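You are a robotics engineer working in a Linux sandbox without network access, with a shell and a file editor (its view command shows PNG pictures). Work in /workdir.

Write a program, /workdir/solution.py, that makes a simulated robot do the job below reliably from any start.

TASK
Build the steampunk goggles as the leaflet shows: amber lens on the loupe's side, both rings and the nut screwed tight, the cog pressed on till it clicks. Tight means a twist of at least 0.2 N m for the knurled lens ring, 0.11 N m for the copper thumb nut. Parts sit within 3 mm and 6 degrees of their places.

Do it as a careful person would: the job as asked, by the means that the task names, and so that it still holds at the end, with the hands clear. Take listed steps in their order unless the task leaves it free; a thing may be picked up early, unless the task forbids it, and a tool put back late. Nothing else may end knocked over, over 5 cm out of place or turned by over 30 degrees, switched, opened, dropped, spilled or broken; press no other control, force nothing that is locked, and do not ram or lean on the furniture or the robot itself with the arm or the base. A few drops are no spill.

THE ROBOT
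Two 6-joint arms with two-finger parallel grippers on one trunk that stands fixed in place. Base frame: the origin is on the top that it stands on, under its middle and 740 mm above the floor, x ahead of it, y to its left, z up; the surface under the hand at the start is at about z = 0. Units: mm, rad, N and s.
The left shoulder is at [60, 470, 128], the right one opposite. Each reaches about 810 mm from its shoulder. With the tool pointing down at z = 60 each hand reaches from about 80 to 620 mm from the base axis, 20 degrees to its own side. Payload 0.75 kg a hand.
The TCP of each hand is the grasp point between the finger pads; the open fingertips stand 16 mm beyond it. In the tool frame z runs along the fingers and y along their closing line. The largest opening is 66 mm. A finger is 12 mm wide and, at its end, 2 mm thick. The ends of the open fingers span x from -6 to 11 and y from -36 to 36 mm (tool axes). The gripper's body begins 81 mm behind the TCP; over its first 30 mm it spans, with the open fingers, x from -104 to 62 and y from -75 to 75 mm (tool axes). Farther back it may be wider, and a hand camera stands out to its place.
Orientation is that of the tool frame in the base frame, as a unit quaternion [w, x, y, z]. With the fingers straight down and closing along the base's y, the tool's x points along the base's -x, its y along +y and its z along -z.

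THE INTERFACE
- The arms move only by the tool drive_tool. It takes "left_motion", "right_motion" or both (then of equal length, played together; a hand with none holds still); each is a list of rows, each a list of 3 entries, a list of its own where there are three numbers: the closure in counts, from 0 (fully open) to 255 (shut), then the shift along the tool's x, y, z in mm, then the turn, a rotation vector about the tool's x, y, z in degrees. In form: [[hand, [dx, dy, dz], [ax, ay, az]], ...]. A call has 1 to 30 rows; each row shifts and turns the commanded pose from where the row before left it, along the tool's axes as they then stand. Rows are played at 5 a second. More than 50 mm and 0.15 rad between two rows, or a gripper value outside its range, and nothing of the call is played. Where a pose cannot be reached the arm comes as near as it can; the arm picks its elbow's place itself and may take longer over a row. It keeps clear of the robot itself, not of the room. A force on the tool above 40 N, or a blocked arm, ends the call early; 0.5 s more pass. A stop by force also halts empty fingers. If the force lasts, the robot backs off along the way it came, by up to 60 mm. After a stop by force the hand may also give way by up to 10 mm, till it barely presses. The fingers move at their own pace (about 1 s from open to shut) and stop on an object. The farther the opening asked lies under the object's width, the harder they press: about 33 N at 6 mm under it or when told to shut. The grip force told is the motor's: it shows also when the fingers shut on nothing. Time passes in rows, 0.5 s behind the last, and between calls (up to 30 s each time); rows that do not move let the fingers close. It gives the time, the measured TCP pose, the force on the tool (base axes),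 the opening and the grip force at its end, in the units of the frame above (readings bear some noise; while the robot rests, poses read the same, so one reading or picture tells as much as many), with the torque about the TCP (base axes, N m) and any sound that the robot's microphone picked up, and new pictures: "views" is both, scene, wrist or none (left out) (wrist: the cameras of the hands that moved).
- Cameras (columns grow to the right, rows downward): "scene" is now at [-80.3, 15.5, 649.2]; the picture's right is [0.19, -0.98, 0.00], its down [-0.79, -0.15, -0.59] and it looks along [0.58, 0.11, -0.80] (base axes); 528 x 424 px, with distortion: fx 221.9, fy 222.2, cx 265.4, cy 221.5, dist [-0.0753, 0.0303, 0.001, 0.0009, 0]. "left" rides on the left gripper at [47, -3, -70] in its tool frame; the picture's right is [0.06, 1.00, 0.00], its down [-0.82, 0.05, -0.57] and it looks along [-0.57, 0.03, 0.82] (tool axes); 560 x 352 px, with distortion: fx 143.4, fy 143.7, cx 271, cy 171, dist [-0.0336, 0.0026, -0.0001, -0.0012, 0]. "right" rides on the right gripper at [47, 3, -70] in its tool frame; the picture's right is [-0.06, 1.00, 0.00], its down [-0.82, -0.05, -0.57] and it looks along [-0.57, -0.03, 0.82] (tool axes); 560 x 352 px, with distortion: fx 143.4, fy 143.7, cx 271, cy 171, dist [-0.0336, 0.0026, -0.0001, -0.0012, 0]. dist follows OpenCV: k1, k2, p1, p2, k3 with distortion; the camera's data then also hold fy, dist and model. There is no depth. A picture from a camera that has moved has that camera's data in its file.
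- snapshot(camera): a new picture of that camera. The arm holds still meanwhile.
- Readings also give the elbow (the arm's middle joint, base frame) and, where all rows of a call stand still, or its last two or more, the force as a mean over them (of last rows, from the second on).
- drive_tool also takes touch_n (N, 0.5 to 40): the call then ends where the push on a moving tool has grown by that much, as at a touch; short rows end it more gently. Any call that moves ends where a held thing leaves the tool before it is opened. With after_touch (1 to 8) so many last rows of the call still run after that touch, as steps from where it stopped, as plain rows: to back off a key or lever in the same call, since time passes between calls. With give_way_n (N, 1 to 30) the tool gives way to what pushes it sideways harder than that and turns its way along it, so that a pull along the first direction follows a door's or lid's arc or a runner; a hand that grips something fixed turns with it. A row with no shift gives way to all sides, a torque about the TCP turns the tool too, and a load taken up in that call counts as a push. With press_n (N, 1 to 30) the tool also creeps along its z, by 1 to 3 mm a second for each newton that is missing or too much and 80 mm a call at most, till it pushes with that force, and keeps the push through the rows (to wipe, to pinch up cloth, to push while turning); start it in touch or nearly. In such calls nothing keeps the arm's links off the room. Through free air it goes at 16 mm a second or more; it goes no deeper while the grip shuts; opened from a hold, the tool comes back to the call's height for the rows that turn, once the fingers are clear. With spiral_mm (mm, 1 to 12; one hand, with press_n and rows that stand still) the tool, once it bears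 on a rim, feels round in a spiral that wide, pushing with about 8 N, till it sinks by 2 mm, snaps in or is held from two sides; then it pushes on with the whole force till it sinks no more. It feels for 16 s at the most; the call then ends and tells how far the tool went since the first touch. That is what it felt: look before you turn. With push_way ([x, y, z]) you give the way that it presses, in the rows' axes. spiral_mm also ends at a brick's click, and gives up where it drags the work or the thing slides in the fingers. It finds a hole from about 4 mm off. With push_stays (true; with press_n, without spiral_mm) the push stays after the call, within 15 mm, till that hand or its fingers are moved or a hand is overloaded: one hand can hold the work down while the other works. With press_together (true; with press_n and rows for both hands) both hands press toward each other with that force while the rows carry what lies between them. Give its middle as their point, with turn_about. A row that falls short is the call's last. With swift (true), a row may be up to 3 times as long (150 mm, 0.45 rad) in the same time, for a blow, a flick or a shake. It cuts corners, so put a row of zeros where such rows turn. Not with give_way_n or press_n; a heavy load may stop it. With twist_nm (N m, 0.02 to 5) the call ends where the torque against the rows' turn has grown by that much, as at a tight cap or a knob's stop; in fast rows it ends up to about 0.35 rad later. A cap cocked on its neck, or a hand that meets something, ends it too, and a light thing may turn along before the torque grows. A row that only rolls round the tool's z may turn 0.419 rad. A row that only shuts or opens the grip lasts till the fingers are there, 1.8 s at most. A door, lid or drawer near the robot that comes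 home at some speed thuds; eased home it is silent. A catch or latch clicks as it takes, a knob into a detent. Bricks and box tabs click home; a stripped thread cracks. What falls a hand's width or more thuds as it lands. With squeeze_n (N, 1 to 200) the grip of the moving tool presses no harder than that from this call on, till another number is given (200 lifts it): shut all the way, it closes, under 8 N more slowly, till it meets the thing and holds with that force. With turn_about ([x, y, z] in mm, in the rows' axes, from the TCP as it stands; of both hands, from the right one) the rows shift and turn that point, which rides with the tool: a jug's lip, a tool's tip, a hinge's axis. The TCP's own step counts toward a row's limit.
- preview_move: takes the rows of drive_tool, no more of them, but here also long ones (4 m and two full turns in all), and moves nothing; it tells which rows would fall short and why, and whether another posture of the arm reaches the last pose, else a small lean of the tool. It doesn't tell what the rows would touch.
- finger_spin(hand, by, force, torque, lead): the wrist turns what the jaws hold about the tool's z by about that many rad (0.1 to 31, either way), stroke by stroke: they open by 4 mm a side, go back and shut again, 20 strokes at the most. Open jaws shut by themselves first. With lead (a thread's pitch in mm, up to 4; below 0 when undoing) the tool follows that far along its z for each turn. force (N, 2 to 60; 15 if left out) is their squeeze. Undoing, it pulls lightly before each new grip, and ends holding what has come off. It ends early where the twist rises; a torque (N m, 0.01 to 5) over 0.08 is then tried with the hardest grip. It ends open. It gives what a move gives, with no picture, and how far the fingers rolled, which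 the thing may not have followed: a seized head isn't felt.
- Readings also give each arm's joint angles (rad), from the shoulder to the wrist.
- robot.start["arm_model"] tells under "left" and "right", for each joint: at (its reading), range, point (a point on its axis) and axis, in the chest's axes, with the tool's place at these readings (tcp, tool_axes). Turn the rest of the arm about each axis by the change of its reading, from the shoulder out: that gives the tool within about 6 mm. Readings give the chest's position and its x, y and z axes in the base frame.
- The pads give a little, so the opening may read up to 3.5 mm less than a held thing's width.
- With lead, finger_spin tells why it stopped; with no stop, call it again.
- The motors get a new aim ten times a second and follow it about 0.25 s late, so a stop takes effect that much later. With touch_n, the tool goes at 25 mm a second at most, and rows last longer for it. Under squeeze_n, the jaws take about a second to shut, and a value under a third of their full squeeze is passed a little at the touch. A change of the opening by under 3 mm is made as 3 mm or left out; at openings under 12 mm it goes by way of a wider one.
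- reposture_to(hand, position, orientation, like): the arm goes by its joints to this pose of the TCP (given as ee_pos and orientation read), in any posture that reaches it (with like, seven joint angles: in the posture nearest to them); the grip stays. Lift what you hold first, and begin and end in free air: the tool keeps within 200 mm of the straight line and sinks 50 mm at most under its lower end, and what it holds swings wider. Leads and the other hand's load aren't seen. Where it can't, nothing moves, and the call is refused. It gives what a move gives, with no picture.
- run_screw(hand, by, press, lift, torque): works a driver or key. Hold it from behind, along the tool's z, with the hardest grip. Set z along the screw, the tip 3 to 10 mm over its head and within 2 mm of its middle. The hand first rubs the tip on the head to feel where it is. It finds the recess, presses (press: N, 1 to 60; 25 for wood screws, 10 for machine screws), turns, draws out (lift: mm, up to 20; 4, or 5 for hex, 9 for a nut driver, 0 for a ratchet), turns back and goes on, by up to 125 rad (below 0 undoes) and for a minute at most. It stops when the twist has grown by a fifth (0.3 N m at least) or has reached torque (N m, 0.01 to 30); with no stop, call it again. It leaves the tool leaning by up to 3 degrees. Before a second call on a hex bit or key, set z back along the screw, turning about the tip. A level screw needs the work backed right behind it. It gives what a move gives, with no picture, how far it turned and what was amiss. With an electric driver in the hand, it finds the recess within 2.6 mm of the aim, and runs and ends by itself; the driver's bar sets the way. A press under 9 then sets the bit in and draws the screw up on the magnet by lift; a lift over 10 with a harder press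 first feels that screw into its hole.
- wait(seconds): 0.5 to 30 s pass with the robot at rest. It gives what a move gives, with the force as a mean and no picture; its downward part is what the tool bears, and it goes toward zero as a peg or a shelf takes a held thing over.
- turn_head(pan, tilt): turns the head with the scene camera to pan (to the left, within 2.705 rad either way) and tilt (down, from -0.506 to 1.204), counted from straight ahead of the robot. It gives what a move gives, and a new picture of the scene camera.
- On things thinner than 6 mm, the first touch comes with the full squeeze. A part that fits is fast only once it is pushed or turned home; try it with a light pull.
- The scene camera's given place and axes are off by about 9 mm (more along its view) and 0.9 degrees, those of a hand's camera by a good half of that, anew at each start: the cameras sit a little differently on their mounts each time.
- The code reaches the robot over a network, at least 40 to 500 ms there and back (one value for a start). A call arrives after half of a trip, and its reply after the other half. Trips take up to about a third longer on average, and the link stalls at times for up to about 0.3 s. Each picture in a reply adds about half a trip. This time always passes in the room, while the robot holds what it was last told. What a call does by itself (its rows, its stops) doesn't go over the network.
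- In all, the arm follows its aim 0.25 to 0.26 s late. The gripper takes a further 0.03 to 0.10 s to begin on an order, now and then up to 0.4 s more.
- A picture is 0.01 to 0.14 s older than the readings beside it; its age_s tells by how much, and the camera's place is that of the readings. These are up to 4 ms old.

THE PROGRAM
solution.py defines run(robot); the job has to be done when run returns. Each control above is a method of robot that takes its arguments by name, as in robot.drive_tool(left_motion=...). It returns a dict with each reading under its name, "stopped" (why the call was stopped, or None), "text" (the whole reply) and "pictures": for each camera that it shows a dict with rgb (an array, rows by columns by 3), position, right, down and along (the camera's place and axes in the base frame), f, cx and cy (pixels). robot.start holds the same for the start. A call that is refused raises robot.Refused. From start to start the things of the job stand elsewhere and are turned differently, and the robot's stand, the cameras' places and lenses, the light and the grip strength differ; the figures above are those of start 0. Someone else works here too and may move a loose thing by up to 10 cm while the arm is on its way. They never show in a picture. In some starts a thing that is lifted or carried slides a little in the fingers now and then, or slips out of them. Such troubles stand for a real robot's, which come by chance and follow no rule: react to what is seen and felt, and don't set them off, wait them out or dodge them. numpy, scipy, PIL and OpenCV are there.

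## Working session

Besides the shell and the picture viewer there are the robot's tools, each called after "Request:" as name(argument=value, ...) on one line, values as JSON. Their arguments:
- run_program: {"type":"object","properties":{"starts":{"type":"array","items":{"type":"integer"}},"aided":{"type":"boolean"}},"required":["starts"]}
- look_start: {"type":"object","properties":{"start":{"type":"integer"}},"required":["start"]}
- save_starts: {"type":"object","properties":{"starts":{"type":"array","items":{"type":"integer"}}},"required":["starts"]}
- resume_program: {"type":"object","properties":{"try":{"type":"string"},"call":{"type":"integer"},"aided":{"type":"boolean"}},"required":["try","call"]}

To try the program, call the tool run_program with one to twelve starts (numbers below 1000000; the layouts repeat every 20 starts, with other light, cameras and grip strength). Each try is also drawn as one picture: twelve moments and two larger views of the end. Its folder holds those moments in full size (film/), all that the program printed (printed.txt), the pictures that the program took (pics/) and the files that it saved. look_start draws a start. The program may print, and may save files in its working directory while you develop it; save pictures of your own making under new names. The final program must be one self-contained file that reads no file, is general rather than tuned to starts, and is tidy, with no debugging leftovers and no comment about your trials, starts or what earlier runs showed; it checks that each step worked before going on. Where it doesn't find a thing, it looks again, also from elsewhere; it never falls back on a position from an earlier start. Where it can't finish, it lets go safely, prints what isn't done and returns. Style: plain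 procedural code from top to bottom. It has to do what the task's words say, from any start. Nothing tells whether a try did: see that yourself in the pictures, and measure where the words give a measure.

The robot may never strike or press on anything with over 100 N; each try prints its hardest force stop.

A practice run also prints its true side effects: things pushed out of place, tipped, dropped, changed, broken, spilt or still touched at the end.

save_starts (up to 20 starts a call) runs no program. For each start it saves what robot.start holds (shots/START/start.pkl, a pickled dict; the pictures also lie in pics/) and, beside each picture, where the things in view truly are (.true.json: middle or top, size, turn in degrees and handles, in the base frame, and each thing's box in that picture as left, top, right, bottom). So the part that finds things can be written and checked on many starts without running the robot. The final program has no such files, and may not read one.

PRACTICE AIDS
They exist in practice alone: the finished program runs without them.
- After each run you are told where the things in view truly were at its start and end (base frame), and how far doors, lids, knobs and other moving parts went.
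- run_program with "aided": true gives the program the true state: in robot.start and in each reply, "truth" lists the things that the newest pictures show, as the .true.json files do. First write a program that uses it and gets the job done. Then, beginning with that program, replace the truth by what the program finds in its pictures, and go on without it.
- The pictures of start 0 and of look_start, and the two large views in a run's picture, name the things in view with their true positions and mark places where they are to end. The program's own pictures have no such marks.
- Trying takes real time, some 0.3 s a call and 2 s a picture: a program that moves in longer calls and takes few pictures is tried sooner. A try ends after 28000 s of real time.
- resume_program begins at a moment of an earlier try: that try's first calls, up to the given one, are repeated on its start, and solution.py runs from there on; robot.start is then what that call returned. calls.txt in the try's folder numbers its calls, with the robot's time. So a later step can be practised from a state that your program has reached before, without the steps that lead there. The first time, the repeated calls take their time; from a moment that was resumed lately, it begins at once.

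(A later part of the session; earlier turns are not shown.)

```bash
cd /workdir && cat src/i_fallen.py src/z_run.py src/g_find.py
```

```text
# ---------------------------------------------------------------- parts that have fallen, or were not found

def look_round(place):
    """Close pictures of a place from several sides."""
    views, things = [], obstacles()
    for hand in HANDS if place[1, 3] > 0 else HANDS[::-1]:
        for yaw in np.radians([-100, -30, 40, 110, 170]):
            T = hand_down([*place[:2, 3], 110], -SIDE[hand] * yaw) @ shift(-12)
            if len(views) < 4 and strain(hand, T, OPEN, things) < np.inf and route(hand, tool(hand), T, margin=15):
                travel(hand, T)
                views.append(look(hand))
    return views


def sunk(part, poses, leeway):
    """How deep a part at each of many poses lies in the ground or the frame, less some leeway over its hollow cups."""
    points = apply(poses, part.shape.edges[::2, :3])
    height = ground(points)
    for x, y, radius, top in columns(S.frame, S.frame.pose):
        within = np.hypot(points[..., 0] - x, points[..., 1] - y) < radius - 3.5
        height = np.maximum(height, within * (top - leeway * (radius > 20)))
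    return (height - points[..., 2]).max(axis=-1)


def tinted(part, poses, views):
    """How much the pictures show the part's colour where it would be at each of many poses."""
    inner = np.vstack([circle(outer - min(3, (outer - max(bore, 0)) / 2), high - 1.5, x, y)[::3, :3]
                       for x, y, outer, bore, _, high in part.shape.tubes])
    like = count = 0
    for view in views:
        rgb, weight = colours(view, apply(poses, inner))
        like = like + (likeness(tint(rgb, wood(view)), *LOOKS[part.name][0]) * (weight > 0)).sum(axis=1)
        count = count + (weight > 0).sum(axis=1)
    return like / (count + 1)


def best_nearby(part, posture, views):
    """The best of many poses round a posture that lie on the ground or the frame, with its score."""
    poses = np.tile(posture, (400, 1, 1))
    poses[:, :2, 3] += S.random.normal(size=(400, 2)) * 12
    poses[:, 2, 3] += sunk(part, poses, S.random.uniform(0, 6, (400, 1)))
    score = np.mean([evidence(view, inv(view.pose) @ poses, outline(part.shape, apply(inv(poses[0]), view.pose[:3, 3]))[::2],
                              False, part.shape.strong) for view in views], axis=0) + 0.3 * tinted(part, poses, views)
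    return score.max(), poses[score.argmax()]


def at_seat(part, T, seat):
    """Whether a part at T sits on a seat, screwed down or not."""
    off = apply(inv(S.frame.pose @ seat) @ T, [0, 0, part.height / 2]) - [0, 0, part.height / 2]
    return norm(off[:2]) < 3 and abs(off[2]) < 3 + part.rest * (part.kind != "lens")


def judge(part, start, views):
    """The merit of the pose near start that the pictures bear out best, and that pose."""
    T, quality = refit(part.shape, start, views, spread(2, 2, 0.12, 0.1), 100, 2)
    if part.kind in SAME_BOTH_WAYS and tilt(T) > np.pi / 2:
        T = T @ shift(z=part.height) @ turn(x=np.pi)
    twins = [p.pose if p.fitted is None else S.frame.pose @ p.fitted for p in S.parts.values()
             if p.kind == part.kind and p is not part]
    if any(twin is not None and norm((twin - T)[:3] @ [0, 0, part.height / 2, 1]) < 8 for twin in twins):
        return 0.0, T
    colour = min(0.12 * np.log((tinted(part, T[None], views)[0] + 0.005) / 0.15), 0.1)
    depth = 0 if at_seat(part, T, part.seat) else max(sunk(part, T[None], 6)[0] - 1.5, 0)
    witnesses = sum(colours(view, apply(T, part.shape.edges[None, :, :3]))[1].min() > 0.1 for view in views)
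    say('    judged', part.name, apply(T, [part.middle, 0, part.height / 2]), round(np.degrees(tilt(T))), round(quality, 2), round(colour, 2), round(depth, 1), witnesses)  # DEBUG
    return quality + colour - 0.03 * depth - 0.12 * max(2 - witnesses, 0) - 0.1 * (tilt(T) > OVERTURNED), T


def rummage(part, place, views):
    """Like examine, but more widely, for any posture, and on top of the frame as well."""
    views = closest(views, np.r_[place[:2, 3], 30], 7)
    if len(views) < 2:
        return 0.0, place
    upright, starts = shift(*place[:2, 3]) @ turn(z=heading(place)), []
    overturned = [] if part.kind in SAME_BOTH_WAYS else [(upright @ turn(x=np.pi), 0.2, 15)]
    for middle, scale, count in [(upright, 0.04, 10), (upright, 0.2, 50), (upright, 2.0, 70)] + overturned:
        trials = [best_nearby(part, middle @ turn(*angles) @ shift(-part.middle, 0, -part.height / 2), views)
                  for angles in S.random.normal(size=(count, 3)) * [scale, scale, 1.5 * scale]]
        starts += [T for _, T in sorted(trials, key=lambda trial: -trial[0])[:2 + count // 25]]
    seat = S.frame.pose @ shift(z=part.rest / 2) @ part.seat
    if norm((seat - place)[:2, 3]) < 60:
        starts.append(seat)
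    return max((judge(part, start, views) for start in starts), key=lambda found: found[0])


def way_up(nut, views):
    """The pose of the nut with its collar at the right end; overturned, it has its wheel down on the ground."""
    views = closest(views, nut.pose[:3, 3], 7)
    if tilt(nut.pose) > 0.3:
        return collar_end(nut.pose, views)
    wheel, _ = refit(NUT_WHEEL, nut.pose, views, spread(1, 1.5, 0.01, 0.1), 60, 2)
    return rested(nut, wheel @ END_FOR_END) if wheel[2, 3] < rested(nut, wheel)[2, 3] - 1.4 else nut.pose


def find_fallen(part, places, views):
    """Looks closely round each place in turn till the part is seen beyond doubt."""
    part.pose, part.sought, best = None, part.sought + 1, 0.45
    for place in places:
        S.tag = part.name + ' round'  # DEBUG
        views = views + look_round(place)
        merit, T = rummage(part, place, views)
        say(' rummaged', part.name, place[:2, 3], T[:3, 3], round(np.degrees(tilt(T))), round(merit, 2))  # DEBUG
        if merit > best and off_fixtures(T[None, :3, 3]) > 15:
            part.pose, best = levelled(part, T), merit
        if best > 0.6:
            break
    if part.pose is not None and part.kind == "nut":
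        part.pose = levelled(part, way_up(part, views))
    for lens in S.parts.values():
        if part.pose is not None and part.kind == lens.kind == "lens" and at_seat(part, part.pose, lens.seat):
            part.pose = S.frame.pose @ lens.seat
            if lens is part:
                mark_fitted(part, part.seat)


def uncover(part):
    """Moves the frame away from where a part is lost or hard to make out. Tells whether there was a way to do so."""
    way = way_off(part.last_seen[0][:3, 3], 70)
    if way:
        carry(way)
        part.sought, S.sure = 0, False
    return bool(way)


# ---------------------------------------------------------------- the job

JOB = (("fit", "amber lens"), ("fit", "green lens"), ("fit", "first ring"), ("fit", "second ring"), ("screw", "second ring"),
       ("screw", "first ring"), ("fit", "spacer"), ("fit", "loupe"), ("fit", "nut"), ("screw", "nut"), ("centre", "loupe"),
       ("fit", "cog"))


def undone():
    return [(action, S.parts[name]) for action, name in JOB
            if S.parts[name].fitted is None or (action != "fit" and not S.parts[name].fast)]


def search():
    """Looks over the whole table with all cameras, each time from somewhat other places."""
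    S.tag = ''  # DEBUG
    views = [scene_view()]
    for hand in HANDS:
        grip(hand, OPEN)
        views += survey(hand, SURVEY_SHIFTS[S.surveys % len(SURVEY_SHIFTS)])
        park(hand)
    S.surveys += 1
    for part, places in find_parts(views):
        if part is S.frame:
            raise Trouble("the frame is not found")
        find_fallen(part, places, views)
    S.sure = True
    say('FOUND', {p.name[:3]: p.pose if p.pose is None else (*p.pose[:3, 3].round().astype(int).tolist(), int(np.degrees(tilt(p.pose)))) for p in S.parts.values() if p.fitted is None})  # DEBUG


def clear_hands():
    """Puts back what a hand still holds and takes both hands out of the way."""
    for hand in HANDS:
        arm = S.arm[hand]
        if arm.holding and not still_held(hand):
            arm.holding.pose, arm.holding.fallen = tool(hand) @ arm.held, arm.holding is not S.frame
        if arm.holding and still_held(hand):
            set_down(hand, arm.holding.pose)
        elif arm.pressing:
            release_frame(hand)
        elif tool(hand)[2, 3] < 110:
            let_go(hand, opening(hand) + 8)
        arm.holding = None
    for hand in HANDS:
        park(hand)


def work():
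    """Does the next thing toward the first step that is not done."""
    action, part = undone()[0]
    if part.fitted is None and part.last_seen and (part.pose is None or part.sought > 2) and uncover(part):
        return
    if part.pose is None and part.fitted is None:
        raise Trouble(f"the {part.name} is not found")
    way = next_way(part)
    if way:
        (drag if way.hold is None else carry)(way)
    else:
        (fasten if action == "screw" else centre)(part)


def attempt(step):
    """Runs a step; where it does not work, the table has to be looked over again."""
    try:
        step()
        return True
    except (Trouble, S.robot.Refused, np.linalg.LinAlgError) as trouble:
        print(f"Trouble: {trouble}.")
        say('TROUBLE', trouble)  # DEBUG
        S.sure, S.troubles = False, S.troubles + 1
        for arm in S.arm.values():
            arm.lead = FRICTION
        return False


def run(robot):
    begin(robot)
    S.parts = new_parts()
    S.frame, S.sure, S.begun, S.troubles = S.parts["frame"], False, False, 0
    for _ in range(70):
        if not undone() or S.troubles > 12:
            break
        if S.sure:
            attempt(work)
        elif attempt(clear_hands):
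            attempt(search)
    any(attempt(clear_hands) for _ in range(3))
    print("Not done: " + ", ".join(f"{action} the {part.name}" for action, part in undone()) if undone()
          else "The goggles are built.")
# ---------------------------------------------------------------- finding things

CELL = 2.0
GRID = np.stack(np.meshgrid(np.arange(0, 600, CELL), np.arange(-520, 520, CELL), indexing="ij"), axis=-1)
# Tints (see tint) with their spreads.
AMBER, GREEN = ((0.42, -1.03, -0.51), (0.15, 0.25, 0.35)), ((-0.86, -0.33, -0.32), (0.3, 0.2, 0.35))
BRASS, BROWN = ((0.15, -0.6, -0.45), (0.15, 0.25, 0.55)), ((0.3, -0.15, -1.3), (0.2, 0.35, 0.45))
BLACK, COPPER = ((0.08, 0.09, -1.6), (0.2, 0.2, 0.45)), ((0.54, -0.34, -0.96), (0.13, 0.15, 0.3))
SILVER, GLASS = ((-0.07, 0.2, -0.15), (0.1, 0.1, 0.25)), ((-0.09, 0.08, -0.6), (0.1, 0.1, 0.25))
# The parts from above, in the order of the search: tints, discs (x, y, outer and inner radius), headings to try.
LOOKS = {
    "frame": ((BROWN, BRASS), [(0, 40, 27, 19), (0, -40, 27, 19)] + [(0, y, 10, 0) for y in (-110, -92, -74, 0, 74, 92, 110)], 72),
    "amber lens": ((AMBER,), [(0, 0, 20, 0)], 1),
    "green lens": ((GREEN,), [(0, 0, 20, 0)], 1),
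    "first ring": ((BRASS,), [(0, 0, 28, 18)], 1),
    "second ring": ((BRASS,), [(0, 0, 28, 18)], 1),
    "nut": ((COPPER,), [(0, 0, 10, 0)], 1),
    "loupe": ((SILVER, GLASS), [(19, 0, 15, 0), (-28, 0, 6, 0), (-15, 0, 3, 0), (-8, 0, 3, 0), (0, 0, 3, 0)], 36),
    "spacer": ((BLACK,), [(0, 0, 7, 0)], 1),
    "cog": ((SILVER,), [(0, 0, 10, 0)], 1),
}


def ground(points):
    """Height of the table, board or mat under points."""
    local = abs((points[..., :2] - S.board[:2, 3]) @ S.board[:2, :2])
    return np.where((local < MAT_HALF).all(-1), MAT_TOP, np.where((local < BOARD_HALF).all(-1), BOARD_TOP, 0.0))


def colours(view, points):
    """Colours that a picture shows at points of the base frame, and how sharply it shows them (0: not at all)."""
    local = apply(inv(view.pose), points)
    pixels, far = project(view, local), norm(local, axis=-1)
    seen = (sample(view.clear, pixels, cv2.INTER_NEAREST) > 0) & (norm(local[..., :2], axis=-1) < 2.4 * local[..., 2])
    return sample(view.rgb, pixels), seen * (view.pose[2, 3] - points[..., 2]) / far * np.minimum(view.fx / far, 0.7) ** 2


def wood(view):
    """Colour of the board in a picture, by which its other colours are judged."""
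    points = apply(S.board, [(x, y, BOARD_TOP) for x in range(-90, 91, 10) for y in range(-300, 301, 10)
                             if abs(x) > 60 or abs(y) > 135])
    rgb, weight = colours(view, points[None])
    if (weight > 0).sum() > 40:
        S.wood[view.hand] = np.percentile(rgb[weight > 0], 60, axis=0)
    return S.wood[view.hand]


def tint(rgb, board):
    """Redness, blueness and brightness against the board's, as logarithms."""
    r, g, b = np.moveaxis(np.log((rgb + 8) / (board + 8)), -1, 0)
    return np.stack([r - g, b - g, g], axis=-1)


def top_view(views):
    """The tint a little over the ground on which most pictures agree."""
    points = np.dstack([GRID, ground(GRID) + 6])
    tints, weights = zip(*((tint(rgb, wood(view)).astype(np.float16), weight.astype(np.float32))
                           for view in views for rgb, weight in [colours(view, points)]))
    tints, weights = np.array(tints), np.array(weights)
    top = np.zeros(tints.shape[1:], np.float32)
    for channel in range(3):
        order = np.argsort(tints[..., channel], axis=0)
        total = np.cumsum(np.take_along_axis(weights, order, 0), axis=0)
        middle = np.take_along_axis(order, (total < total[-1] / 2).sum(0)[None], 0)
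        top[..., channel] = np.take_along_axis(tints[..., channel], middle, 0)[0]
    return top


def likeness(top, *tints):
    """How much each cell looks like one of the tints, each given as mean and spread."""
    return np.max([np.exp(-0.5 * (((top - mean) / doubt) ** 2).sum(-1)) for mean, doubt in tints], axis=0)


def find_leaflet(top):
    """Notes where the leaflet stands, from its white foot. Gives the cells that it hides."""
    white = (top[..., 1] > 0.12) & (top[..., 2] > -0.45) & (apply(inv(S.board), np.dstack([GRID, top[..., 0]]))[..., 0] > 115)
    _, labels, sizes, _ = cv2.connectedComponentsWithStats(cv2.morphologyEx(white.astype(np.uint8), cv2.MORPH_OPEN, np.ones((3, 3))))
    if len(sizes) < 2:
        raise Trouble("the leaflet is not found")
    cells = np.argwhere(labels == 1 + sizes[1:, 4].argmax())
    points = GRID[tuple(cells.T)]

    def foot(yaw):
        local = points @ turn(z=yaw)[:2, :2]
        return local[local[:, 0] < np.percentile(local[:, 0], 0.5) + 8]
    yaw = max(np.arange(-0.4, 0.4, 0.01), key=lambda a: len(foot(a)))
    S.leaflet = turn(z=yaw) @ shift(foot(yaw)[:, 0].min() + LEAFLET_DEPTH, np.percentile(foot(yaw)[:, 1], [1, 99]).mean())
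    return cv2.fillConvexPoly(np.zeros(white.shape, np.uint8), cv2.convexHull(cells[:, ::-1].astype(np.int32)), 1) > 0


def stamp(discs, yaw):
    """Filter that answers to discs (x, y, outer radius, inner radius) which stand out from what is round them."""
    half = int((max(np.hypot(x, y) + outer for x, y, outer, _ in discs) + 12) / CELL)
    cells = CELL * np.moveaxis(np.mgrid[-half:half + 1, -half:half + 1], 0, -1) @ turn(z=yaw)[:2, :2]
    away = [norm(cells - [x, y], axis=-1) for x, y, _, _ in discs]
    inside = np.any([(d <= outer) & (d >= inner) for d, (_, _, outer, inner) in zip(away, discs)], axis=0)
    beyond = np.min([d - outer for d, (_, _, outer, _) in zip(away, discs)], axis=0)
    around = (beyond > 5) & (beyond < 12)
    return (inside / inside.sum() - around / around.sum()).astype(np.float32)


def coloured(like, discs, T):
    """How much more the discs at T have of a likeness than what is round them."""
    return float(sample(cv2.filter2D(like.astype(np.float32), -1, stamp(discs, heading(T))),
                        (T[None, None, 1::-1, 3] - GRID[0, 0, ::-1]) / CELL)[0, 0])


def candidates(like, free, discs, yaws, count):
    """The places where a map of likeness fits the discs best."""
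    like = np.where(free, like, np.median(like)).astype(np.float32)
    answers = np.array([cv2.filter2D(like, -1, stamp(discs, yaw)) for yaw in np.arange(yaws) * 2 * np.pi / yaws])
    best, found = answers.max(axis=0) * free, []
    for _ in range(count):
        cell = np.unravel_index(best.argmax(), best.shape)
        found.append(shift(*GRID[cell]) @ turn(z=answers[:, cell[0], cell[1]].argmax() * 2 * np.pi / yaws))
        best[norm(GRID - GRID[cell], axis=-1) < 25] = -1
    return found


def rested(part, T):
    """The pose T, raised or lowered till the part touches the ground."""
    points = apply(T, np.vstack([part.shape.edges[:, :3], [0, 0, 0], [0, 0, part.height]]))
    return shift(z=(ground(points) - points[:, 2]).max()) @ T


def postures(part, T):
    """The ways in which a part may lie with its middle near T: upright, over the board's edge, toppled or overturned."""
    turns = [np.eye(4)]
    if part.kind in ("spacer", "nut", "cog"):
        turns += [turn(z=yaw) @ turn(y=np.pi / 2) for yaw in np.arange(6 if part.kind == "spacer" else 12) * np.pi / 6]
    if part.kind == "nut":
        turns += [turn(z=yaw) @ turn(y=0.76) for yaw in np.arange(12) * np.pi / 6]
    if part.kind in ("ring", "nut", "cog"):
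        turns.append(turn(y=np.pi))
    local = apply(inv(S.board), T[:3, 3])
    for axis in (0, 1):
        if part.kind != "frame" and abs(abs(local[axis]) - BOARD_HALF[axis]) < max(part.radius, part.middle) + 8:
            across = T[:3, :3].T @ np.cross(UP, S.board[:3, axis] * np.sign(local[axis]))
            turns += [turn(*across * angle) for angle in (0.14, 0.26, 0.4, 0.58)]
    return [rested(part, T @ turned @ shift(-part.middle, 0, -part.height / 2)) for turned in turns]


def closest(views, point, count):
    """The pictures of the hands that show a place best."""
    around = point + np.array([[(0, 0, 0), (12, 0, 0), (-12, 0, 0), (0, 12, 0), (0, -12, 0)]])
    sharpness = np.array([colours(view, around)[1].mean() if view.hand else 0 for view in views])
    return [views[k] for k in np.argsort(-sharpness)[:count] if sharpness[k] > 0]


def examine(part, T, views):
    """The pose of a part near T that the closest pictures bear out best, and how well."""
    views = closest(views, T[:3, 3] + [0, 0, 15], 6)
    if len(views) < 2:
        return T, 0.0
    jitter = np.array([T @ twist(x) @ inv(T) for x in S.random.normal(size=(120, 6)) * [4, 4, 0, 0, 0, 0.07]])
    trials, found = [], []
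    for posture in postures(part, T):
        poses = jitter @ posture
        score = sum(evidence(view, inv(view.pose) @ poses, outline(part.shape, apply(inv(posture), view.pose[:3, 3])),
                             False, part.shape.strong) for view in views)
        trials.append((score.max(), poses[score.argmax()]))
    for _, start in sorted(trials, key=lambda trial: -trial[0])[:4]:
        T, quality = refit(part.shape, start, views, spread(1.5, 1, 0.01 if part.kind == "frame" else 0.05, 0.05), 60, 2)
        afloat = abs(rested(part, T)[2, 3] - T[2, 3])
        found.append((quality - 0.03 * np.clip(afloat - 2, 0, 4) - 0.03 * tilt(T), T))
    quality, T = max(found, key=lambda trial: trial[0])
    return collar_end(T, views) if part.kind == "nut" else T, quality


def collar_end(T, views):
    """A toppled nut's pose, turned end for end if the pictures show its collar at the other end."""
    def redness(way):
        collar = apply(way, circle(3, 2)[None, :, :3])
        return sum((tint(rgb, 0)[..., 0] * weight).sum() for rgb, weight in (colours(view, collar) for view in views))
    return max((T, T @ END_FOR_END), key=redness) if lean(T) > 1 else T


def levelled(part, T):
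    """T, made upright if it nearly is so on level ground; a toppled part is given a level y axis."""
    if tilt(T) > TOPPLED and part.kind != "loupe":
        return shift(*T[:3, 3]) @ turn(z=np.arctan2(T[1, 2], T[0, 2])) @ turn(y=tilt(T))
    flat = rested(part, shift(*apply(T, [part.middle, 0, part.height / 2])) @ turn(z=heading(T)) @ shift(-part.middle))
    rim = apply(flat, part.shape.edges[:, :3])
    doubt = 0.25 if np.ptp(ground(rim)) == 0 else 0.07
    return flat if tilt(T) < doubt and abs(flat[2, 3] - T[2, 3]) < 2.5 else T


def distinct(places):
    return [place for k, place in enumerate(places) if all(norm(place - other) > 4 for other in places[:k])]


def find_lying(part, places, like, views):
    """The pose in which a part lies on the ground at one of the places, or None."""
    found, best = None, 0.42
    for place in places + [place @ turn(z=np.pi) for place in places if part is S.frame]:
        T, quality = examine(part, place, views)
        middle = T @ shift(part.middle, 0, part.height / 2)
        colour = coloured(like, LOOKS[part.name][1], middle)
        merit = quality + 0.4 * colour + sum(0.07 * (norm((middle - last)[:2, 3]) < 8) for last in part.last_seen)
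        say('   ', part.name, T[:3, 3], round(quality, 2), round(merit - quality, 2))  # DEBUG
        if merit > best and (colour > 0.1 or part.kind != "lens"):
            found, best = levelled(part, T), merit
    return found


def find_parts(views):
    """Looks for the leaflet and all that is not on the frame. Gives the parts that need a closer look, and where."""
    top = top_view(views)
    free = ~find_leaflet(top) & (norm(GRID, axis=-1) > 80) & (norm(abs(GRID) - [60, 470], axis=-1) > 118)
    steep = np.sqrt(sum((slope ** 2).sum(-1) for slope in slopes(top, 0.8)))
    busy, mat = steep / (steep + 0.08), ground(GRID) == MAT_TOP
    bare = mat * likeness(top, (np.median(top[mat], axis=0), (0.08, 0.08, 0.17)))
    missing = []
    for name, (tints, discs, yaws) in LOOKS.items():
        part = S.parts[name]
        if part.fitted is not None:
            continue
        if part.pose is not None:
            middle = apply(part.pose, [part.middle, 0, part.height / 2])
            part.last_seen = [shift(*middle[:2]) @ turn(z=heading(part.pose) * (yaws > 1))]
        like = likeness(top, *tints) * (1 - bare)
        places = candidates(like, free, discs, yaws, 3) + candidates(like + 2 * busy * (1 - bare), free, discs, yaws, 2)
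        untaken = [last for last in part.last_seen if free[norm(GRID - last[:2, 3], axis=-1) < 3].all()]
        part.pose = None if part.fallen else find_lying(part, distinct(places + untaken), like, views)
        if part.pose is None:
            missing.append((part, distinct(part.last_seen + places)))
        else:
            for x, y, radius, _ in columns(part, part.pose):
                free &= norm(GRID - [x, y], axis=-1) > radius + 4
    return missing
```

```bash
cd /workdir && cat src/e_shapes.py src/f_room.py
```

```text
# ---------------------------------------------------------------- the kit
# A part's frame has its origin in the middle of its underside. The loupe's is at its eye, with x toward the glass.
# The goggle frame's y runs along the straps, and the post stands at +x, -y.

CUP_Y, POST, PEG = 40.0, np.array([22.0, -82.0]), np.array([15.0, 0.0])
LEDGE_TOP, NECK_TOP, BRACKET_TOP, POST_TOP, BOSS_TOP, PEG_TOP = 26.5, 31.3, 14.0, 55.0, 31.0, 38.5
LOUPE_LENGTH = norm(POST - [0, -CUP_Y])
LOUPE_YAW = np.arctan2(-CUP_Y - POST[1], -POST[0])
LOUPE_LEAD = 0.04  # tightening the nut drags the loupe clockwise, so it is set a little the other way


def turned_part(radius, low, high, bore=0.0, x=0.0):
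    """Edges and tube of a cylinder, with or without a bore."""
    edges = [circle(radius, low, x), circle(radius, high, x)] + [circle(bore, z, x) for z in (low, high) if bore]
    return edges, [(x, 0, radius, bore, low, high)]


def joined(*pieces, strong=10.0):
    return make_shape(sum((edges for edges, _ in pieces), []), sum((tubes for _, tubes in pieces), []), strong)


def moved(shape, T):
    """Edges and tubes of a shape that stands upright at T."""
    edges = np.column_stack([apply(T, shape.edges[:, :3]), shape.edges[:, 3:6] @ T[:3, :3].T, shape.edges[:, 6:]])
    return [edges], [(*apply(T, [x, y, 0])[:2], outer, inner, low + T[2, 3], high + T[2, 3])
                     for x, y, outer, inner, low, high in shape.tubes]


def bare_frame():
    edges, tubes = [circle(5.5, BOSS_TOP, *PEG), circle(2.5, POST_TOP, *POST)], []
    for side in (1, -1):
        edges += [circle(r, z, 0, side * CUP_Y) for r, z in ((22, NECK_TOP), (19, LEDGE_TOP), (27, 25))]
        edges += [rectangle(13.3, 9.3, 6, 2.0, (-0.7, -0.5, 0)) + np.r_[0, side * 111.8, np.zeros(7)]]
        edges += [straight((x, side * 68, 2.5), (x, side * 101, 2.5), 3) for x in (10, -10)]
        tubes += [(0, side * CUP_Y, 24.5, 22, LEDGE_TOP, NECK_TOP), (0, side * CUP_Y, 27, 19, 0, 25)]
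    bracket = shift(*POST, BRACKET_TOP) @ turn(z=LOUPE_YAW)
    edges += [straight(*apply(bracket, [[-4, y, 0], [20, y, 0]])) for y in (7, -7)]
    return edges, tubes + [(*POST, 2.1, 0, BRACKET_TOP, 47), (*POST, 2.5, 0, 47, POST_TOP), (*PEG, 5.5, 0, 26.1, BOSS_TOP)]


def kind(shape, radius, height, hold, rest=0.0, entry=0.0, pitch=0.0, middle=0.0):
    """radius, hold: where the fingers take it; over its seat, it meets the frame at entry and is let go at rest."""
    return SimpleNamespace(shape=shape, radius=radius, height=height, hold=hold, rest=rest, entry=entry, pitch=pitch,
                           middle=middle)


STEM = [straight((7, -2.2, 5.5), (32, -2.2, 5.5)), straight((32, 2.2, 5.5), (7, 2.2, 5.5))], []
COG = [circle(10.8, 2), circle(7, 3), circle(7, 9.5)], [(0, 0, 7, -1, 2.7, 7.7)]
NUT_WHEEL = joined(turned_part(10.5, 4.3, 14.3))
END_FOR_END = shift(z=18.6) @ turn(y=np.pi)  # leaves the nut's wheel where it is
KINDS = {
    "frame": kind(joined(bare_frame(), strong=15.0), 27, POST_TOP, 15.0),
    "lens": kind(joined(turned_part(21, 0, 8.5)), 21, 8.5, 6.5, 2.5, 5.0),
    "ring": kind(joined(turned_part(28.2, 0, 14.4), ([circle(18, 14.4)], [])), 29, 14, 8.0, 3.0, 8.0, 2.0),
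    "spacer": kind(joined(turned_part(6.9, 0, 26.3, 3.2)), 7, 26, 19.0, 0.0, 41.0),
    "loupe": kind(joined(turned_part(6.5, 0, 8, 2.75), turned_part(15, 0, 8, 12.5, LOUPE_LENGTH), STEM), 6.5, 8, 5.5, 0.0, 15.0, middle=28.0),
    "nut": kind(joined(turned_part(10.5, 4.3, 14.3, 2.9), turned_part(6, 0, 4.3, 2.9)), 11, 14, 9.5, 4.0, 7.0, 0.8),
    "cog": kind(joined(COG), 7, 14, 8.5, 3.0, 7.5),
}
SAME_BOTH_WAYS = ("lens", "spacer", "loupe")
# In the leaflet's order: name, kind, and the part's place on the frame.
STEPS = (
    ("frame", "frame", np.eye(4)),
    ("amber lens", "lens", shift(0, -CUP_Y, LEDGE_TOP)),
    ("green lens", "lens", shift(0, CUP_Y, LEDGE_TOP)),
    ("first ring", "ring", shift(0, -CUP_Y, 24)),
    ("second ring", "ring", shift(0, CUP_Y, 24)),
    ("spacer", "spacer", shift(*POST, BRACKET_TOP)),
    ("loupe", "loupe", shift(*POST, BRACKET_TOP + 26) @ turn(z=LOUPE_YAW + LOUPE_LEAD)),
    ("nut", "nut", shift(*POST, BRACKET_TOP + 34)),
    ("cog", "cog", shift(*PEG, BOSS_TOP)),
)


def new_parts():
    """pose: in the base frame while the part is loose; fitted: its pose on the frame once it is there."""
    return {name: SimpleNamespace(name=name, kind=key, seat=seat, pose=None, last_seen=[], fallen=False, sought=0,
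                                  fitted=None, fast=False, turned=0.0, twists=[], slips=0, eased=0, **vars(KINDS[key]))
            for name, key, seat in STEPS}


def mark_fitted(part, where):
    """Notes that a part is on the frame, or no longer is, and redraws the frame's outline."""
    part.fitted, part.fallen = where, where is None
    if where is None:
        part.pose, part.fast, part.turned, part.twists, part.slips = S.frame.pose @ part.seat, False, 0.0, [], 0
    S.frame.shape = joined(bare_frame(), *(moved(p.shape, p.fitted) for p in S.parts.values() if p.fitted is not None),
                           strong=15.0)


def spread(across, up, tilt, yaw):
    return np.diag(np.array([across, across, up, tilt, tilt, yaw]) ** 2)


def refit(shape, T, views, covariance, guesses=150, refined=3):
    """Best pose of a shape near T, and how much of its outline the pictures bear out."""
    cameras = [inv(view.pose) @ T for view in views]
    found = locate(views, shape, lambda x: [camera @ twist(x) for camera in cameras], covariance, guesses, refined)
    return T @ twist(found.x), found.quality


# ---------------------------------------------------------------- room for the hand, and the choice of a grasp

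PINS = ((70, -180), (70, -240), (0, -190))  # on the board
LEAFLET_HALF, LEAFLET_DEPTH, LEAFLET_TOP = 210.0, 96.0, 265.0
BEST_SITE = (230.0, 22.0)  # where both arms reach the frame most easily
TOPPLED = 0.9  # a part that is tilted more has to be stood up
OVERTURNED = 2.4  # and beyond this it is first laid on its side
DRAG = 35.0  # how far a part is drawn that cannot be taken where it lies
BITE = 3.5  # how far the fingertips reach past the point where they hold a part
BODY = np.array([(x, y, z) for x, y, near in ((-104, 0, -90), (-104, 25, -90), (-104, -25, -90), (62, 22, -58), (62, -22, -58),
                                              (30, 75, -81), (30, -75, -81), (-30, 75, -81), (-30, -75, -81), (0, 75, -60),
                                              (0, -75, -60), (-60, 0, -81), (62, 0, -58)) for z in (near, -125)])


def finger_points(width):
    return np.array([(x, side * (width / 2 + y), FINGERTIP - h) for side in (1, -1) for h in (0, 8, 16, 28, 42, 58)
                     for x in (-3.5 - 0.35 * h, 3, 9.5 + 0.2 * h) for y in (0, 2.5 + 0.42 * h)])


def columns(part, T):
    """Upright cylinders (x, y, radius, top) that cover a part at T."""
    if part.kind == "frame":
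        pieces = [(x, y, outer, high) for x, y, outer, _, _, high in part.shape.tubes] + [(*PEG, 1.5, PEG_TOP)]
        pieces += [(0, y, 14, 6) for y in (-110, -92, -74, 74, 92, 110)] + [(8, 0, 13, 17), (18, -75, 11, BRACKET_TOP)]
    elif part.kind == "loupe":
        pieces = [(0, 0, 6.5, 8), (13, 0, 4, 6), (24, 0, 4, 6), (LOUPE_LENGTH, 0, 15, 8)]
    else:
        outer = 11 if part.kind == "cog" else part.radius
        return np.array([[*apply(T, [0, 0, z])[:2], outer, apply(T, [0, 0, z])[2] + outer * np.sin(lean(T))]
                         for z in (0, part.height)])
    return np.array([[*apply(T, [x, y, top])[:2], radius, apply(T, [x, y, top])[2]] for x, y, radius, top in pieces])


def loose_parts():
    return [part for part in S.parts.values() if part.pose is not None and part.fitted is None]


def obstacles(*but):
    """Cylinders over the board's pins and all that lies about."""
    pins = [(*apply(S.board, [*pin, 0])[:2], 3, 21) for pin in PINS]
    return np.vstack([pins] + [columns(part, part.pose) for part in loose_parts() if not any(part is p for p in but)])


def off_things(points, things, upward=1.0):
    """Least distance from points to upright cylinders; distances upward count so many times."""
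    beside = norm(points[:, None, :2] - things[:, :2], axis=2) - things[:, 2]
    return np.maximum(beside, upward * (points[:, 2:] - things[:, 3])).min()


def off_ground(points, upward=1.0):
    beside = (abs(apply(inv(S.board), points)[:, :2]) - BOARD_HALF).max(1)
    return min(upward * points[:, 2].min(), np.maximum(beside, upward * (points[:, 2] - BOARD_TOP)).min())


def off_fixtures(points):
    """Least distance from points to the leaflet, the wall behind it, the camera's pole and the arms' feet."""
    x, y, z = abs(apply(inv(S.leaflet), points)).T
    return min(np.maximum(y - LEAFLET_HALF, x - LEAFLET_DEPTH * (1 - z / LEAFLET_TOP)).min() - 5,
               S.leaflet[0, 3] + LEAFLET_DEPTH - points[:, 0].max() - 15,
               norm(points[:, :2], axis=1).min() - 50, norm(abs(points[:, :2]) - [60, 470], axis=1).min() - 95)


def gap(these, those):
    """Least distance across between two sets of cylinders."""
    return (norm(these[:, None, :2] - those[:, :2], axis=2) - these[:, 2:3] - those[:, 2]).min()


def strain(hand, T, width, things):
    """How awkward it is to have the hand at T: 0 at best, infinite where it cannot be."""
    q = joints_for(hand, T)
    if not allowed(q):
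        return np.inf
    body, fingers = apply(T, BODY), apply(T, finger_points(width))
    room = min(off_things(fingers, things, 3.0), off_ground(fingers, 3.0), off_things(body, things + [0, 0, 14, 5]),
               off_ground(body) - 5, off_fixtures(np.vstack([body, fingers])))
    if room < 1.5:
        return np.inf
    stretch = 0.3 * max(1.5 - q[2], 0) + 3 * max(0.85 - q[2], 0) + 15 * max(q[0] - JOINT_HIGH[0] + 0.04, 0)
    return 0.03 * max(9 - room, 0) ** 2 + 2 * lean(T) + stretch + 0.1 * q[5] ** 2 + max(abs(q[3]) - 0.6, 0)


def wide(part):
    """Opening with which the fingers go round a part."""
    return min(OPEN, 2 * part.radius + 16)


def grasp(point, spin, pitch=0.0, pad=2.0):
    """Tool pose, in a part's frame, that holds it at a point."""
    return shift(*point) @ turn(z=spin) @ turn(y=pitch) @ hand_down([0, 0, FINGERTIP - BITE]) @ shift(-pad)


def tilt(T):
    return np.arccos(np.clip(T[2, 2], -1, 1))


def grasps(part, T):
    """Ways to take a part at T, each with what speaks against it. A toppled part has its y axis level."""
    if part.kind == "frame":
        taken = [p.seat[1, 3] for p in S.parts.values() if p.kind == "ring" and p.fitted is not None and not p.fast]
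        return [(grasp([0, y, part.hold], spin + skew, pitch), abs(skew) + 2 * abs(pitch))
                for y in (CUP_Y, -CUP_Y) if y not in taken
                for spin in (np.pi / 2, -np.pi / 2) for skew in (-0.3, 0, 0.3) for pitch in (-0.25, 0, 0.25)]
    if tilt(T) > TOPPLED:
        overturned = tilt(T) > OVERTURNED
        return [(turn(z=yaw) @ grasp([0, 0, part.hold + along], spin, side * (pitch - tilt(T))), 0.3 * abs(along))
                for spin, side in ((0, 1), (np.pi, -1)) for pitch in (0, 0.3, 0.5, 0.62, 0.72, 0.8)
                for along in ((-2, -3.5) if overturned else (-1, 0, 1))
                for yaw in np.radians(np.arange(0, 360, 30 if tilt(T) > np.pi - 0.1 else 360))]
    spins = np.radians(np.arange(0, 360, 15))
    if part.kind == "loupe":
        spins = spins[abs(np.cos(spins)) > 0.8]
    by_the_top = [(grasp([0, 0, part.hold + 2.5], spin), 2.5) for spin in spins if part.fallen]
    return by_the_top + [(grasp([0, 0, part.hold + 5 * abs(pitch)], spin, pitch), 2 * abs(pitch) + 6 * pitch ** 2)
                         for spin in spins for pitch in (0, -0.2, 0.2, -0.4, 0.4, -0.6, 0.6)]


def route(hand, A, B, carried=np.zeros((0, 3)), margin=0.0):
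    """Poses through which the hand gets from A to B clear of the fixtures, turning on the way, first or last; or None."""
    points = np.vstack([BODY, [0, 0, FINGERTIP], carried])

    def clear(a, b):
        qa, qb = joints_for(hand, a), joints_for(hand, b)
        between = [pose(true_pose(hand, qa + t * (qb - qa))[:3, :3], a[:3, 3] + t * (b[:3, 3] - a[:3, 3]))
                   for t in np.arange(1, 8) / 8]
        return all(allowed(joints_for(hand, T), 0.02) and off_fixtures(apply(T, points)) > margin for T in between)
    middle = shift(*(A[:3, 3] + B[:3, 3]) / 2)
    for through in ([], [pose(A[:3, :3], B[:3, 3])], [pose(B[:3, :3], A[:3, 3])],
                    [middle @ pose(A[:3, :3]), middle @ pose(B[:3, :3])]):
        poses = [A] + through + [B]
        if all(reachable(hand, T) for T in through) and all(map(clear, poses, poses[1:])):
            return poses[1:]
    return None


def extent(part, held):
    """Points on a held part's rim, in the tool frame."""
    return apply(held, part.shape.edges[::7, :3])


def plan(part, targets):
    """The easiest way to take a part and bring it to one of the targets (pose, what speaks against it), or None."""
    things, best, lift = obstacles(part), SimpleNamespace(cost=np.inf), shift(z=45)
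    ways = [(cost + strain(hand, part.pose @ hold, wide(part), things), hand, hold)
            for hand in HANDS for hold, cost in grasps(part, part.pose)]
    for cost, hand, hold in sorted(ways, key=lambda way: way[0]):
        for target, more in targets:
            if cost + more < best.cost - 0.1:
                total = cost + more + strain(hand, target @ hold, 2 * part.radius + 6, things)
                if total < best.cost and route(hand, lift @ part.pose @ hold, lift @ target @ hold, extent(part, inv(hold))):
                    best = SimpleNamespace(cost=total, part=part, hand=hand, hold=hold, target=target, seat=None)
    return best if best.cost < np.inf else None


def spun(T, part):
    """All poses in which a part sits as at T."""
    return [T @ turn(z=spin) for spin in np.radians(np.arange(0, 360, 360 if part.kind == "loupe" else 20))]


def travel_height(a, b, offsets):
    """Height of the TCP at which points at offsets from it clear everything on the way from a to b."""
    things = obstacles(*(arm.holding for arm in S.arm.values()))
    span = (b - a)[:2]
    along = np.clip((things[:, :2] - a[:2]) @ span / max(span @ span, 1e-6), 0, 1)
    beside = norm(things[:, :2] - a[:2] - along[:, None] * span, axis=1) - things[:, 2]
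    near = beside[:, None] < norm(offsets[:, :2], axis=1) + 30
    floor = (30 if norm(span) > 60 else MAT_TOP) - offsets[:, 2].min()
    return (things[:, 3:] - offsets[:, 2])[near].max(initial=floor) + 16


# ---------------------------------------------------------------- where to work, and where to put things aside

def hands_for(part):
    """The hand on the side of a part's seat, and the other one."""
    return HANDS if part.seat[1, 3] > 0 else HANDS[::-1]


def on_strap(site, hand):
    """The easiest pose, and its strain, in which a hand leans outward with its fingertips on its end of the strap."""
    pins, ways = obstacles(*S.parts.values()), []
    for skew in (0, -0.3, 0.3, -0.55, 0.55):
        T = (site @ shift(0, SIDE[hand] * 110, 3) @ turn(z=skew) @ turn(x=-SIDE[hand] * 0.65) @ hand_down([0, 0, FINGERTIP])
             @ shift(-2.5))
        ways.append((strain(hand, shift(z=2) @ T, 0, pins) + abs(skew), T))
    return min(ways, key=lambda way: way[0])


def workplace(site):
    """The room that the frame and the hands that hold it down need at a site."""
    holds = [on_strap(site, hand) for hand in HANDS]
    return SimpleNamespace(pose=site, footprint=columns(S.frame, site), strain=sum(cost for cost, _ in holds),
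                           hands=np.vstack([apply(T, np.vstack([BODY, finger_points(0)])) for _, T in holds]))


def in_the_way(part, T, place):
    own = columns(part, T)
    if gap(own, place.footprint) < max(7, 20 - part.radius):
        return True
    return part.kind not in ("lens", "ring") and off_things(place.hands, own + [0, 0, 8, 8]) < 4


def hindrances(place):
    return [part for part in loose_parts() if part is not S.frame and in_the_way(part, part.pose, place)]


def site_strain(site, margin):
    """How awkward it is for both hands to work on the frame at a site."""
    pins, footprint = obstacles(*S.parts.values()), columns(S.frame, site)
    if gap(footprint, pins) < margin or (abs(apply(inv(S.board), footprint[:, :3])[:, :2]) > BOARD_HALF - 9 - margin).any():
        return np.inf
    place = workplace(site)
    total = place.strain + 2.0 * len(hindrances(place)) + 0.4 * np.ptp(ground(apply(site, [[20, 0, 0], [-20, 0, 0]])))
    for hand, point in (("left", (0, CUP_Y)), ("left", (0, -CUP_Y)), ("right", (0, -CUP_Y)), ("right", POST), ("right", PEG)):
        total += strain(hand, hand_down(apply(site, [*point, 50]), -SIDE[hand]), 0, pins)
    return total + (norm(site[:2, 3] - BEST_SITE) / 55) ** 2


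def sites():
    return [shift(x, y, ground(np.array([x, y]))) @ turn(z=yaw)
            for x in range(215, 295, 13) for y in range(-20, 61, 16) for yaw in (-0.25, 0, 0.25)]


def spots(part, tilts):
    """Free, level places for a part at the given tilts, from which the hand on its seat's side can take it on."""
    hand, things, found = hands_for(part)[0], obstacles(part), []
    size = 35 if part.kind == "loupe" else part.radius
    for x in range(140, 420, 30):
        for y in range(-320, 321, 40):
            rim = circle(size + 6, 0, x, y)[:, :3]
            if np.ptp(ground(rim)) > 0 or gap(np.array([[x, y, size]]), things) < 25 or off_fixtures(rim) < 10:
                continue
            onward = None
            for yaw in np.arange(8) * np.pi / 4:
                T = [rested(part, shift(x, y) @ turn(z=yaw) @ turn(y=angle) @ shift(-part.middle, 0, -part.height / 2))
                     for angle in tilts]
                if onward is None or tilts[0] > TOPPLED or part.kind == "loupe":
                    holds = [grasp([0, 0, part.hold - 3.5 * (tilts[0] > OVERTURNED)], spin, side * max(tilts[0] - 0.62, 0))
                             for spin, side in ((0, -1), (np.pi, 1))]
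                    onward = np.inf if in_the_way(part, T[0], S.place) else min(
                        strain(hand, T[0] @ hold, wide(part), things) for hold in holds)
                remote = norm(np.subtract((x, y), S.place.pose[:2, 3])) / 200 + 0.5 * (ground(rim)[0] == 0)
                found += [(target, onward + remote + 2 * abs(angle - tilts[0])) for target, angle in zip(T, tilts)]
    return sorted((spot for spot in found if spot[1] < np.inf), key=lambda spot: spot[1])


def way_aside(part):
    """A way to a free place. A toppled part is stood up there, an overturned one laid on its side, if the hands can."""
    if tilt(part.pose) <= TOPPLED:
        return plan(part, spots(part, [0]))
    lying = [np.pi / 2, np.pi / 2 + 0.1]
    better, same = (lying, [np.pi]) if tilt(part.pose) > OVERTURNED else ([0, 0.12, 0.22], lying)
    return plan(part, spots(part, better)) or plan(part, spots(part, same))


def workable(part):
    """Whether the frame lies flat where the hands reach what a part's step needs."""
    (hand, helper), site = hands_for(part), S.frame.pose
    over_seat = hand_down(apply(site @ part.seat, [0, 0, 20]), -SIDE[hand])
    if np.ptp(ground(columns(S.frame, site))) > 2 or strain(hand, over_seat, 0, obstacles(*S.parts.values())) > 3:
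        return False
    return not part.pitch or (abs(heading(site)) < 1 and norm(site[:2, 3] - BEST_SITE) < 130 and on_strap(site, helper)[0] < np.inf)


def way_to_site(part):
    """Chooses the work site. Gives a way to bring the frame there, or None if it may stay."""
    S.place = workplace(S.frame.pose)
    stay = site_strain(S.frame.pose, 0) - 1.5
    if stay < 2 or (S.begun and workable(part)):
        return None
    way = plan(S.frame, sorted((site for site in ((T, site_strain(T, 7)) for T in sites()) if site[1] < stay),
                               key=lambda site: site[1]))
    if way:
        S.place = workplace(way.target)
    elif stay == np.inf and not workable(part):
        raise Trouble("the frame cannot be brought to where both hands reach it")
    return way


def way_off(point, radius):
    """A way to move the frame out of a circle round a point, if it is in there."""
    zone, others, targets = np.array([[*point[:2], radius]]), obstacles(S.frame), []
    if gap(columns(S.frame, S.frame.pose), zone) > 0:
        return None
    for x, y, yaw in product(range(170, 330, 25), range(-180, 261, 40), np.radians(np.arange(-90, 91, 30))):
        T = shift(x, y, ground(np.array([x, y]))) @ turn(z=yaw)
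        footprint = columns(S.frame, T)
        if gap(footprint, zone) > 5 and gap(footprint, others) > 10 and np.ptp(ground(footprint)) < 2:
            targets.append((T, norm(T[:2, 3] - BEST_SITE) / 60 + abs(yaw)))
    return plan(S.frame, sorted(targets, key=lambda target: target[1]))


def way_to_seat(part):
    """A way to the part's seat if there is an easy one, else to a place from which there will be."""
    way = None
    if tilt(part.pose) < (0.2 if part.kind == "cog" else TOPPLED):
        way = plan(part, [(S.frame.pose @ shift(z=part.rest + 0.5) @ T, 0) for T in spun(part.seat, part)])
    if way is None or way.cost > 4:
        other = way_aside(part)
        if other and (way is None or other.cost + 0.5 < way.cost):
            return other
    if way:
        way.seat = shift(z=-part.rest - 0.5) @ inv(S.frame.pose) @ way.target
    return way


def way_to_drag(part):
    """A way to draw a part toward the middle of the board with shut fingertips."""
    things, own, ways = obstacles(part), columns(part, part.pose), []
    top = np.r_[apply(part.pose, [LOUPE_LENGTH * (part.kind == "loupe"), 0, part.height / 2])[:2], own[:, 3].max()]
    for bearing in np.radians(np.arange(0, 360, 30)):
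        pull = shift(DRAG * np.cos(bearing), DRAG * np.sin(bearing))
        across, along = abs(apply(inv(S.board) @ pull, top)[:2])
        if gap(np.column_stack([apply(pull, own[:, :3])[:, :2], own[:, 2:]]), things) > 3:
            for hand, yaw, pitch in product(HANDS, np.radians(np.arange(0, 360, 30)), (0, -0.3, 0.3, -0.6, 0.6)):
                T = shift(*top + pull[:3, 3] / 7) @ turn(z=yaw) @ turn(y=pitch) @ hand_down([0, 0, FINGERTIP]) @ shift(-2.5)
                cost = strain(hand, T, 0, things) + strain(hand, pull @ T, 0, things) + (across + max(along - 200, 0)) / 5
                ways.append(SimpleNamespace(cost=cost, part=part, hand=hand, hold=None, start=T, target=pull @ T))
    return min((way for way in ways if way.cost < np.inf), key=lambda way: way.cost, default=None)


def next_way(part):
    """The next thing to move so that a part gets onto the frame or can be fastened there; None if all is ready."""
    way = way_to_site(part)
    hindering = hindrances(S.place) if way or part.fitted is not None else []
    if hindering:
        part, way = hindering[0], way_aside(hindering[0])
    elif way or part.fitted is not None:
        return way
    else:
        way = way_to_seat(part)
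    neighbours = sorted((p for p in loose_parts() if p is not part and p is not S.frame),
                        key=lambda p: gap(columns(p, p.pose), columns(part, part.pose)))
    for neighbour in neighbours[:1]:
        if way is None and gap(columns(neighbour, neighbour.pose), columns(part, part.pose)) < 40:
            way = way_aside(neighbour)
    way = way or way_off(apply(part.pose, [part.middle, 0, 0]), part.radius + part.middle + 35) or way_to_drag(part)
    if way is None:
        raise Trouble(f"no hand can take the {part.name} where it lies")
    return way
```

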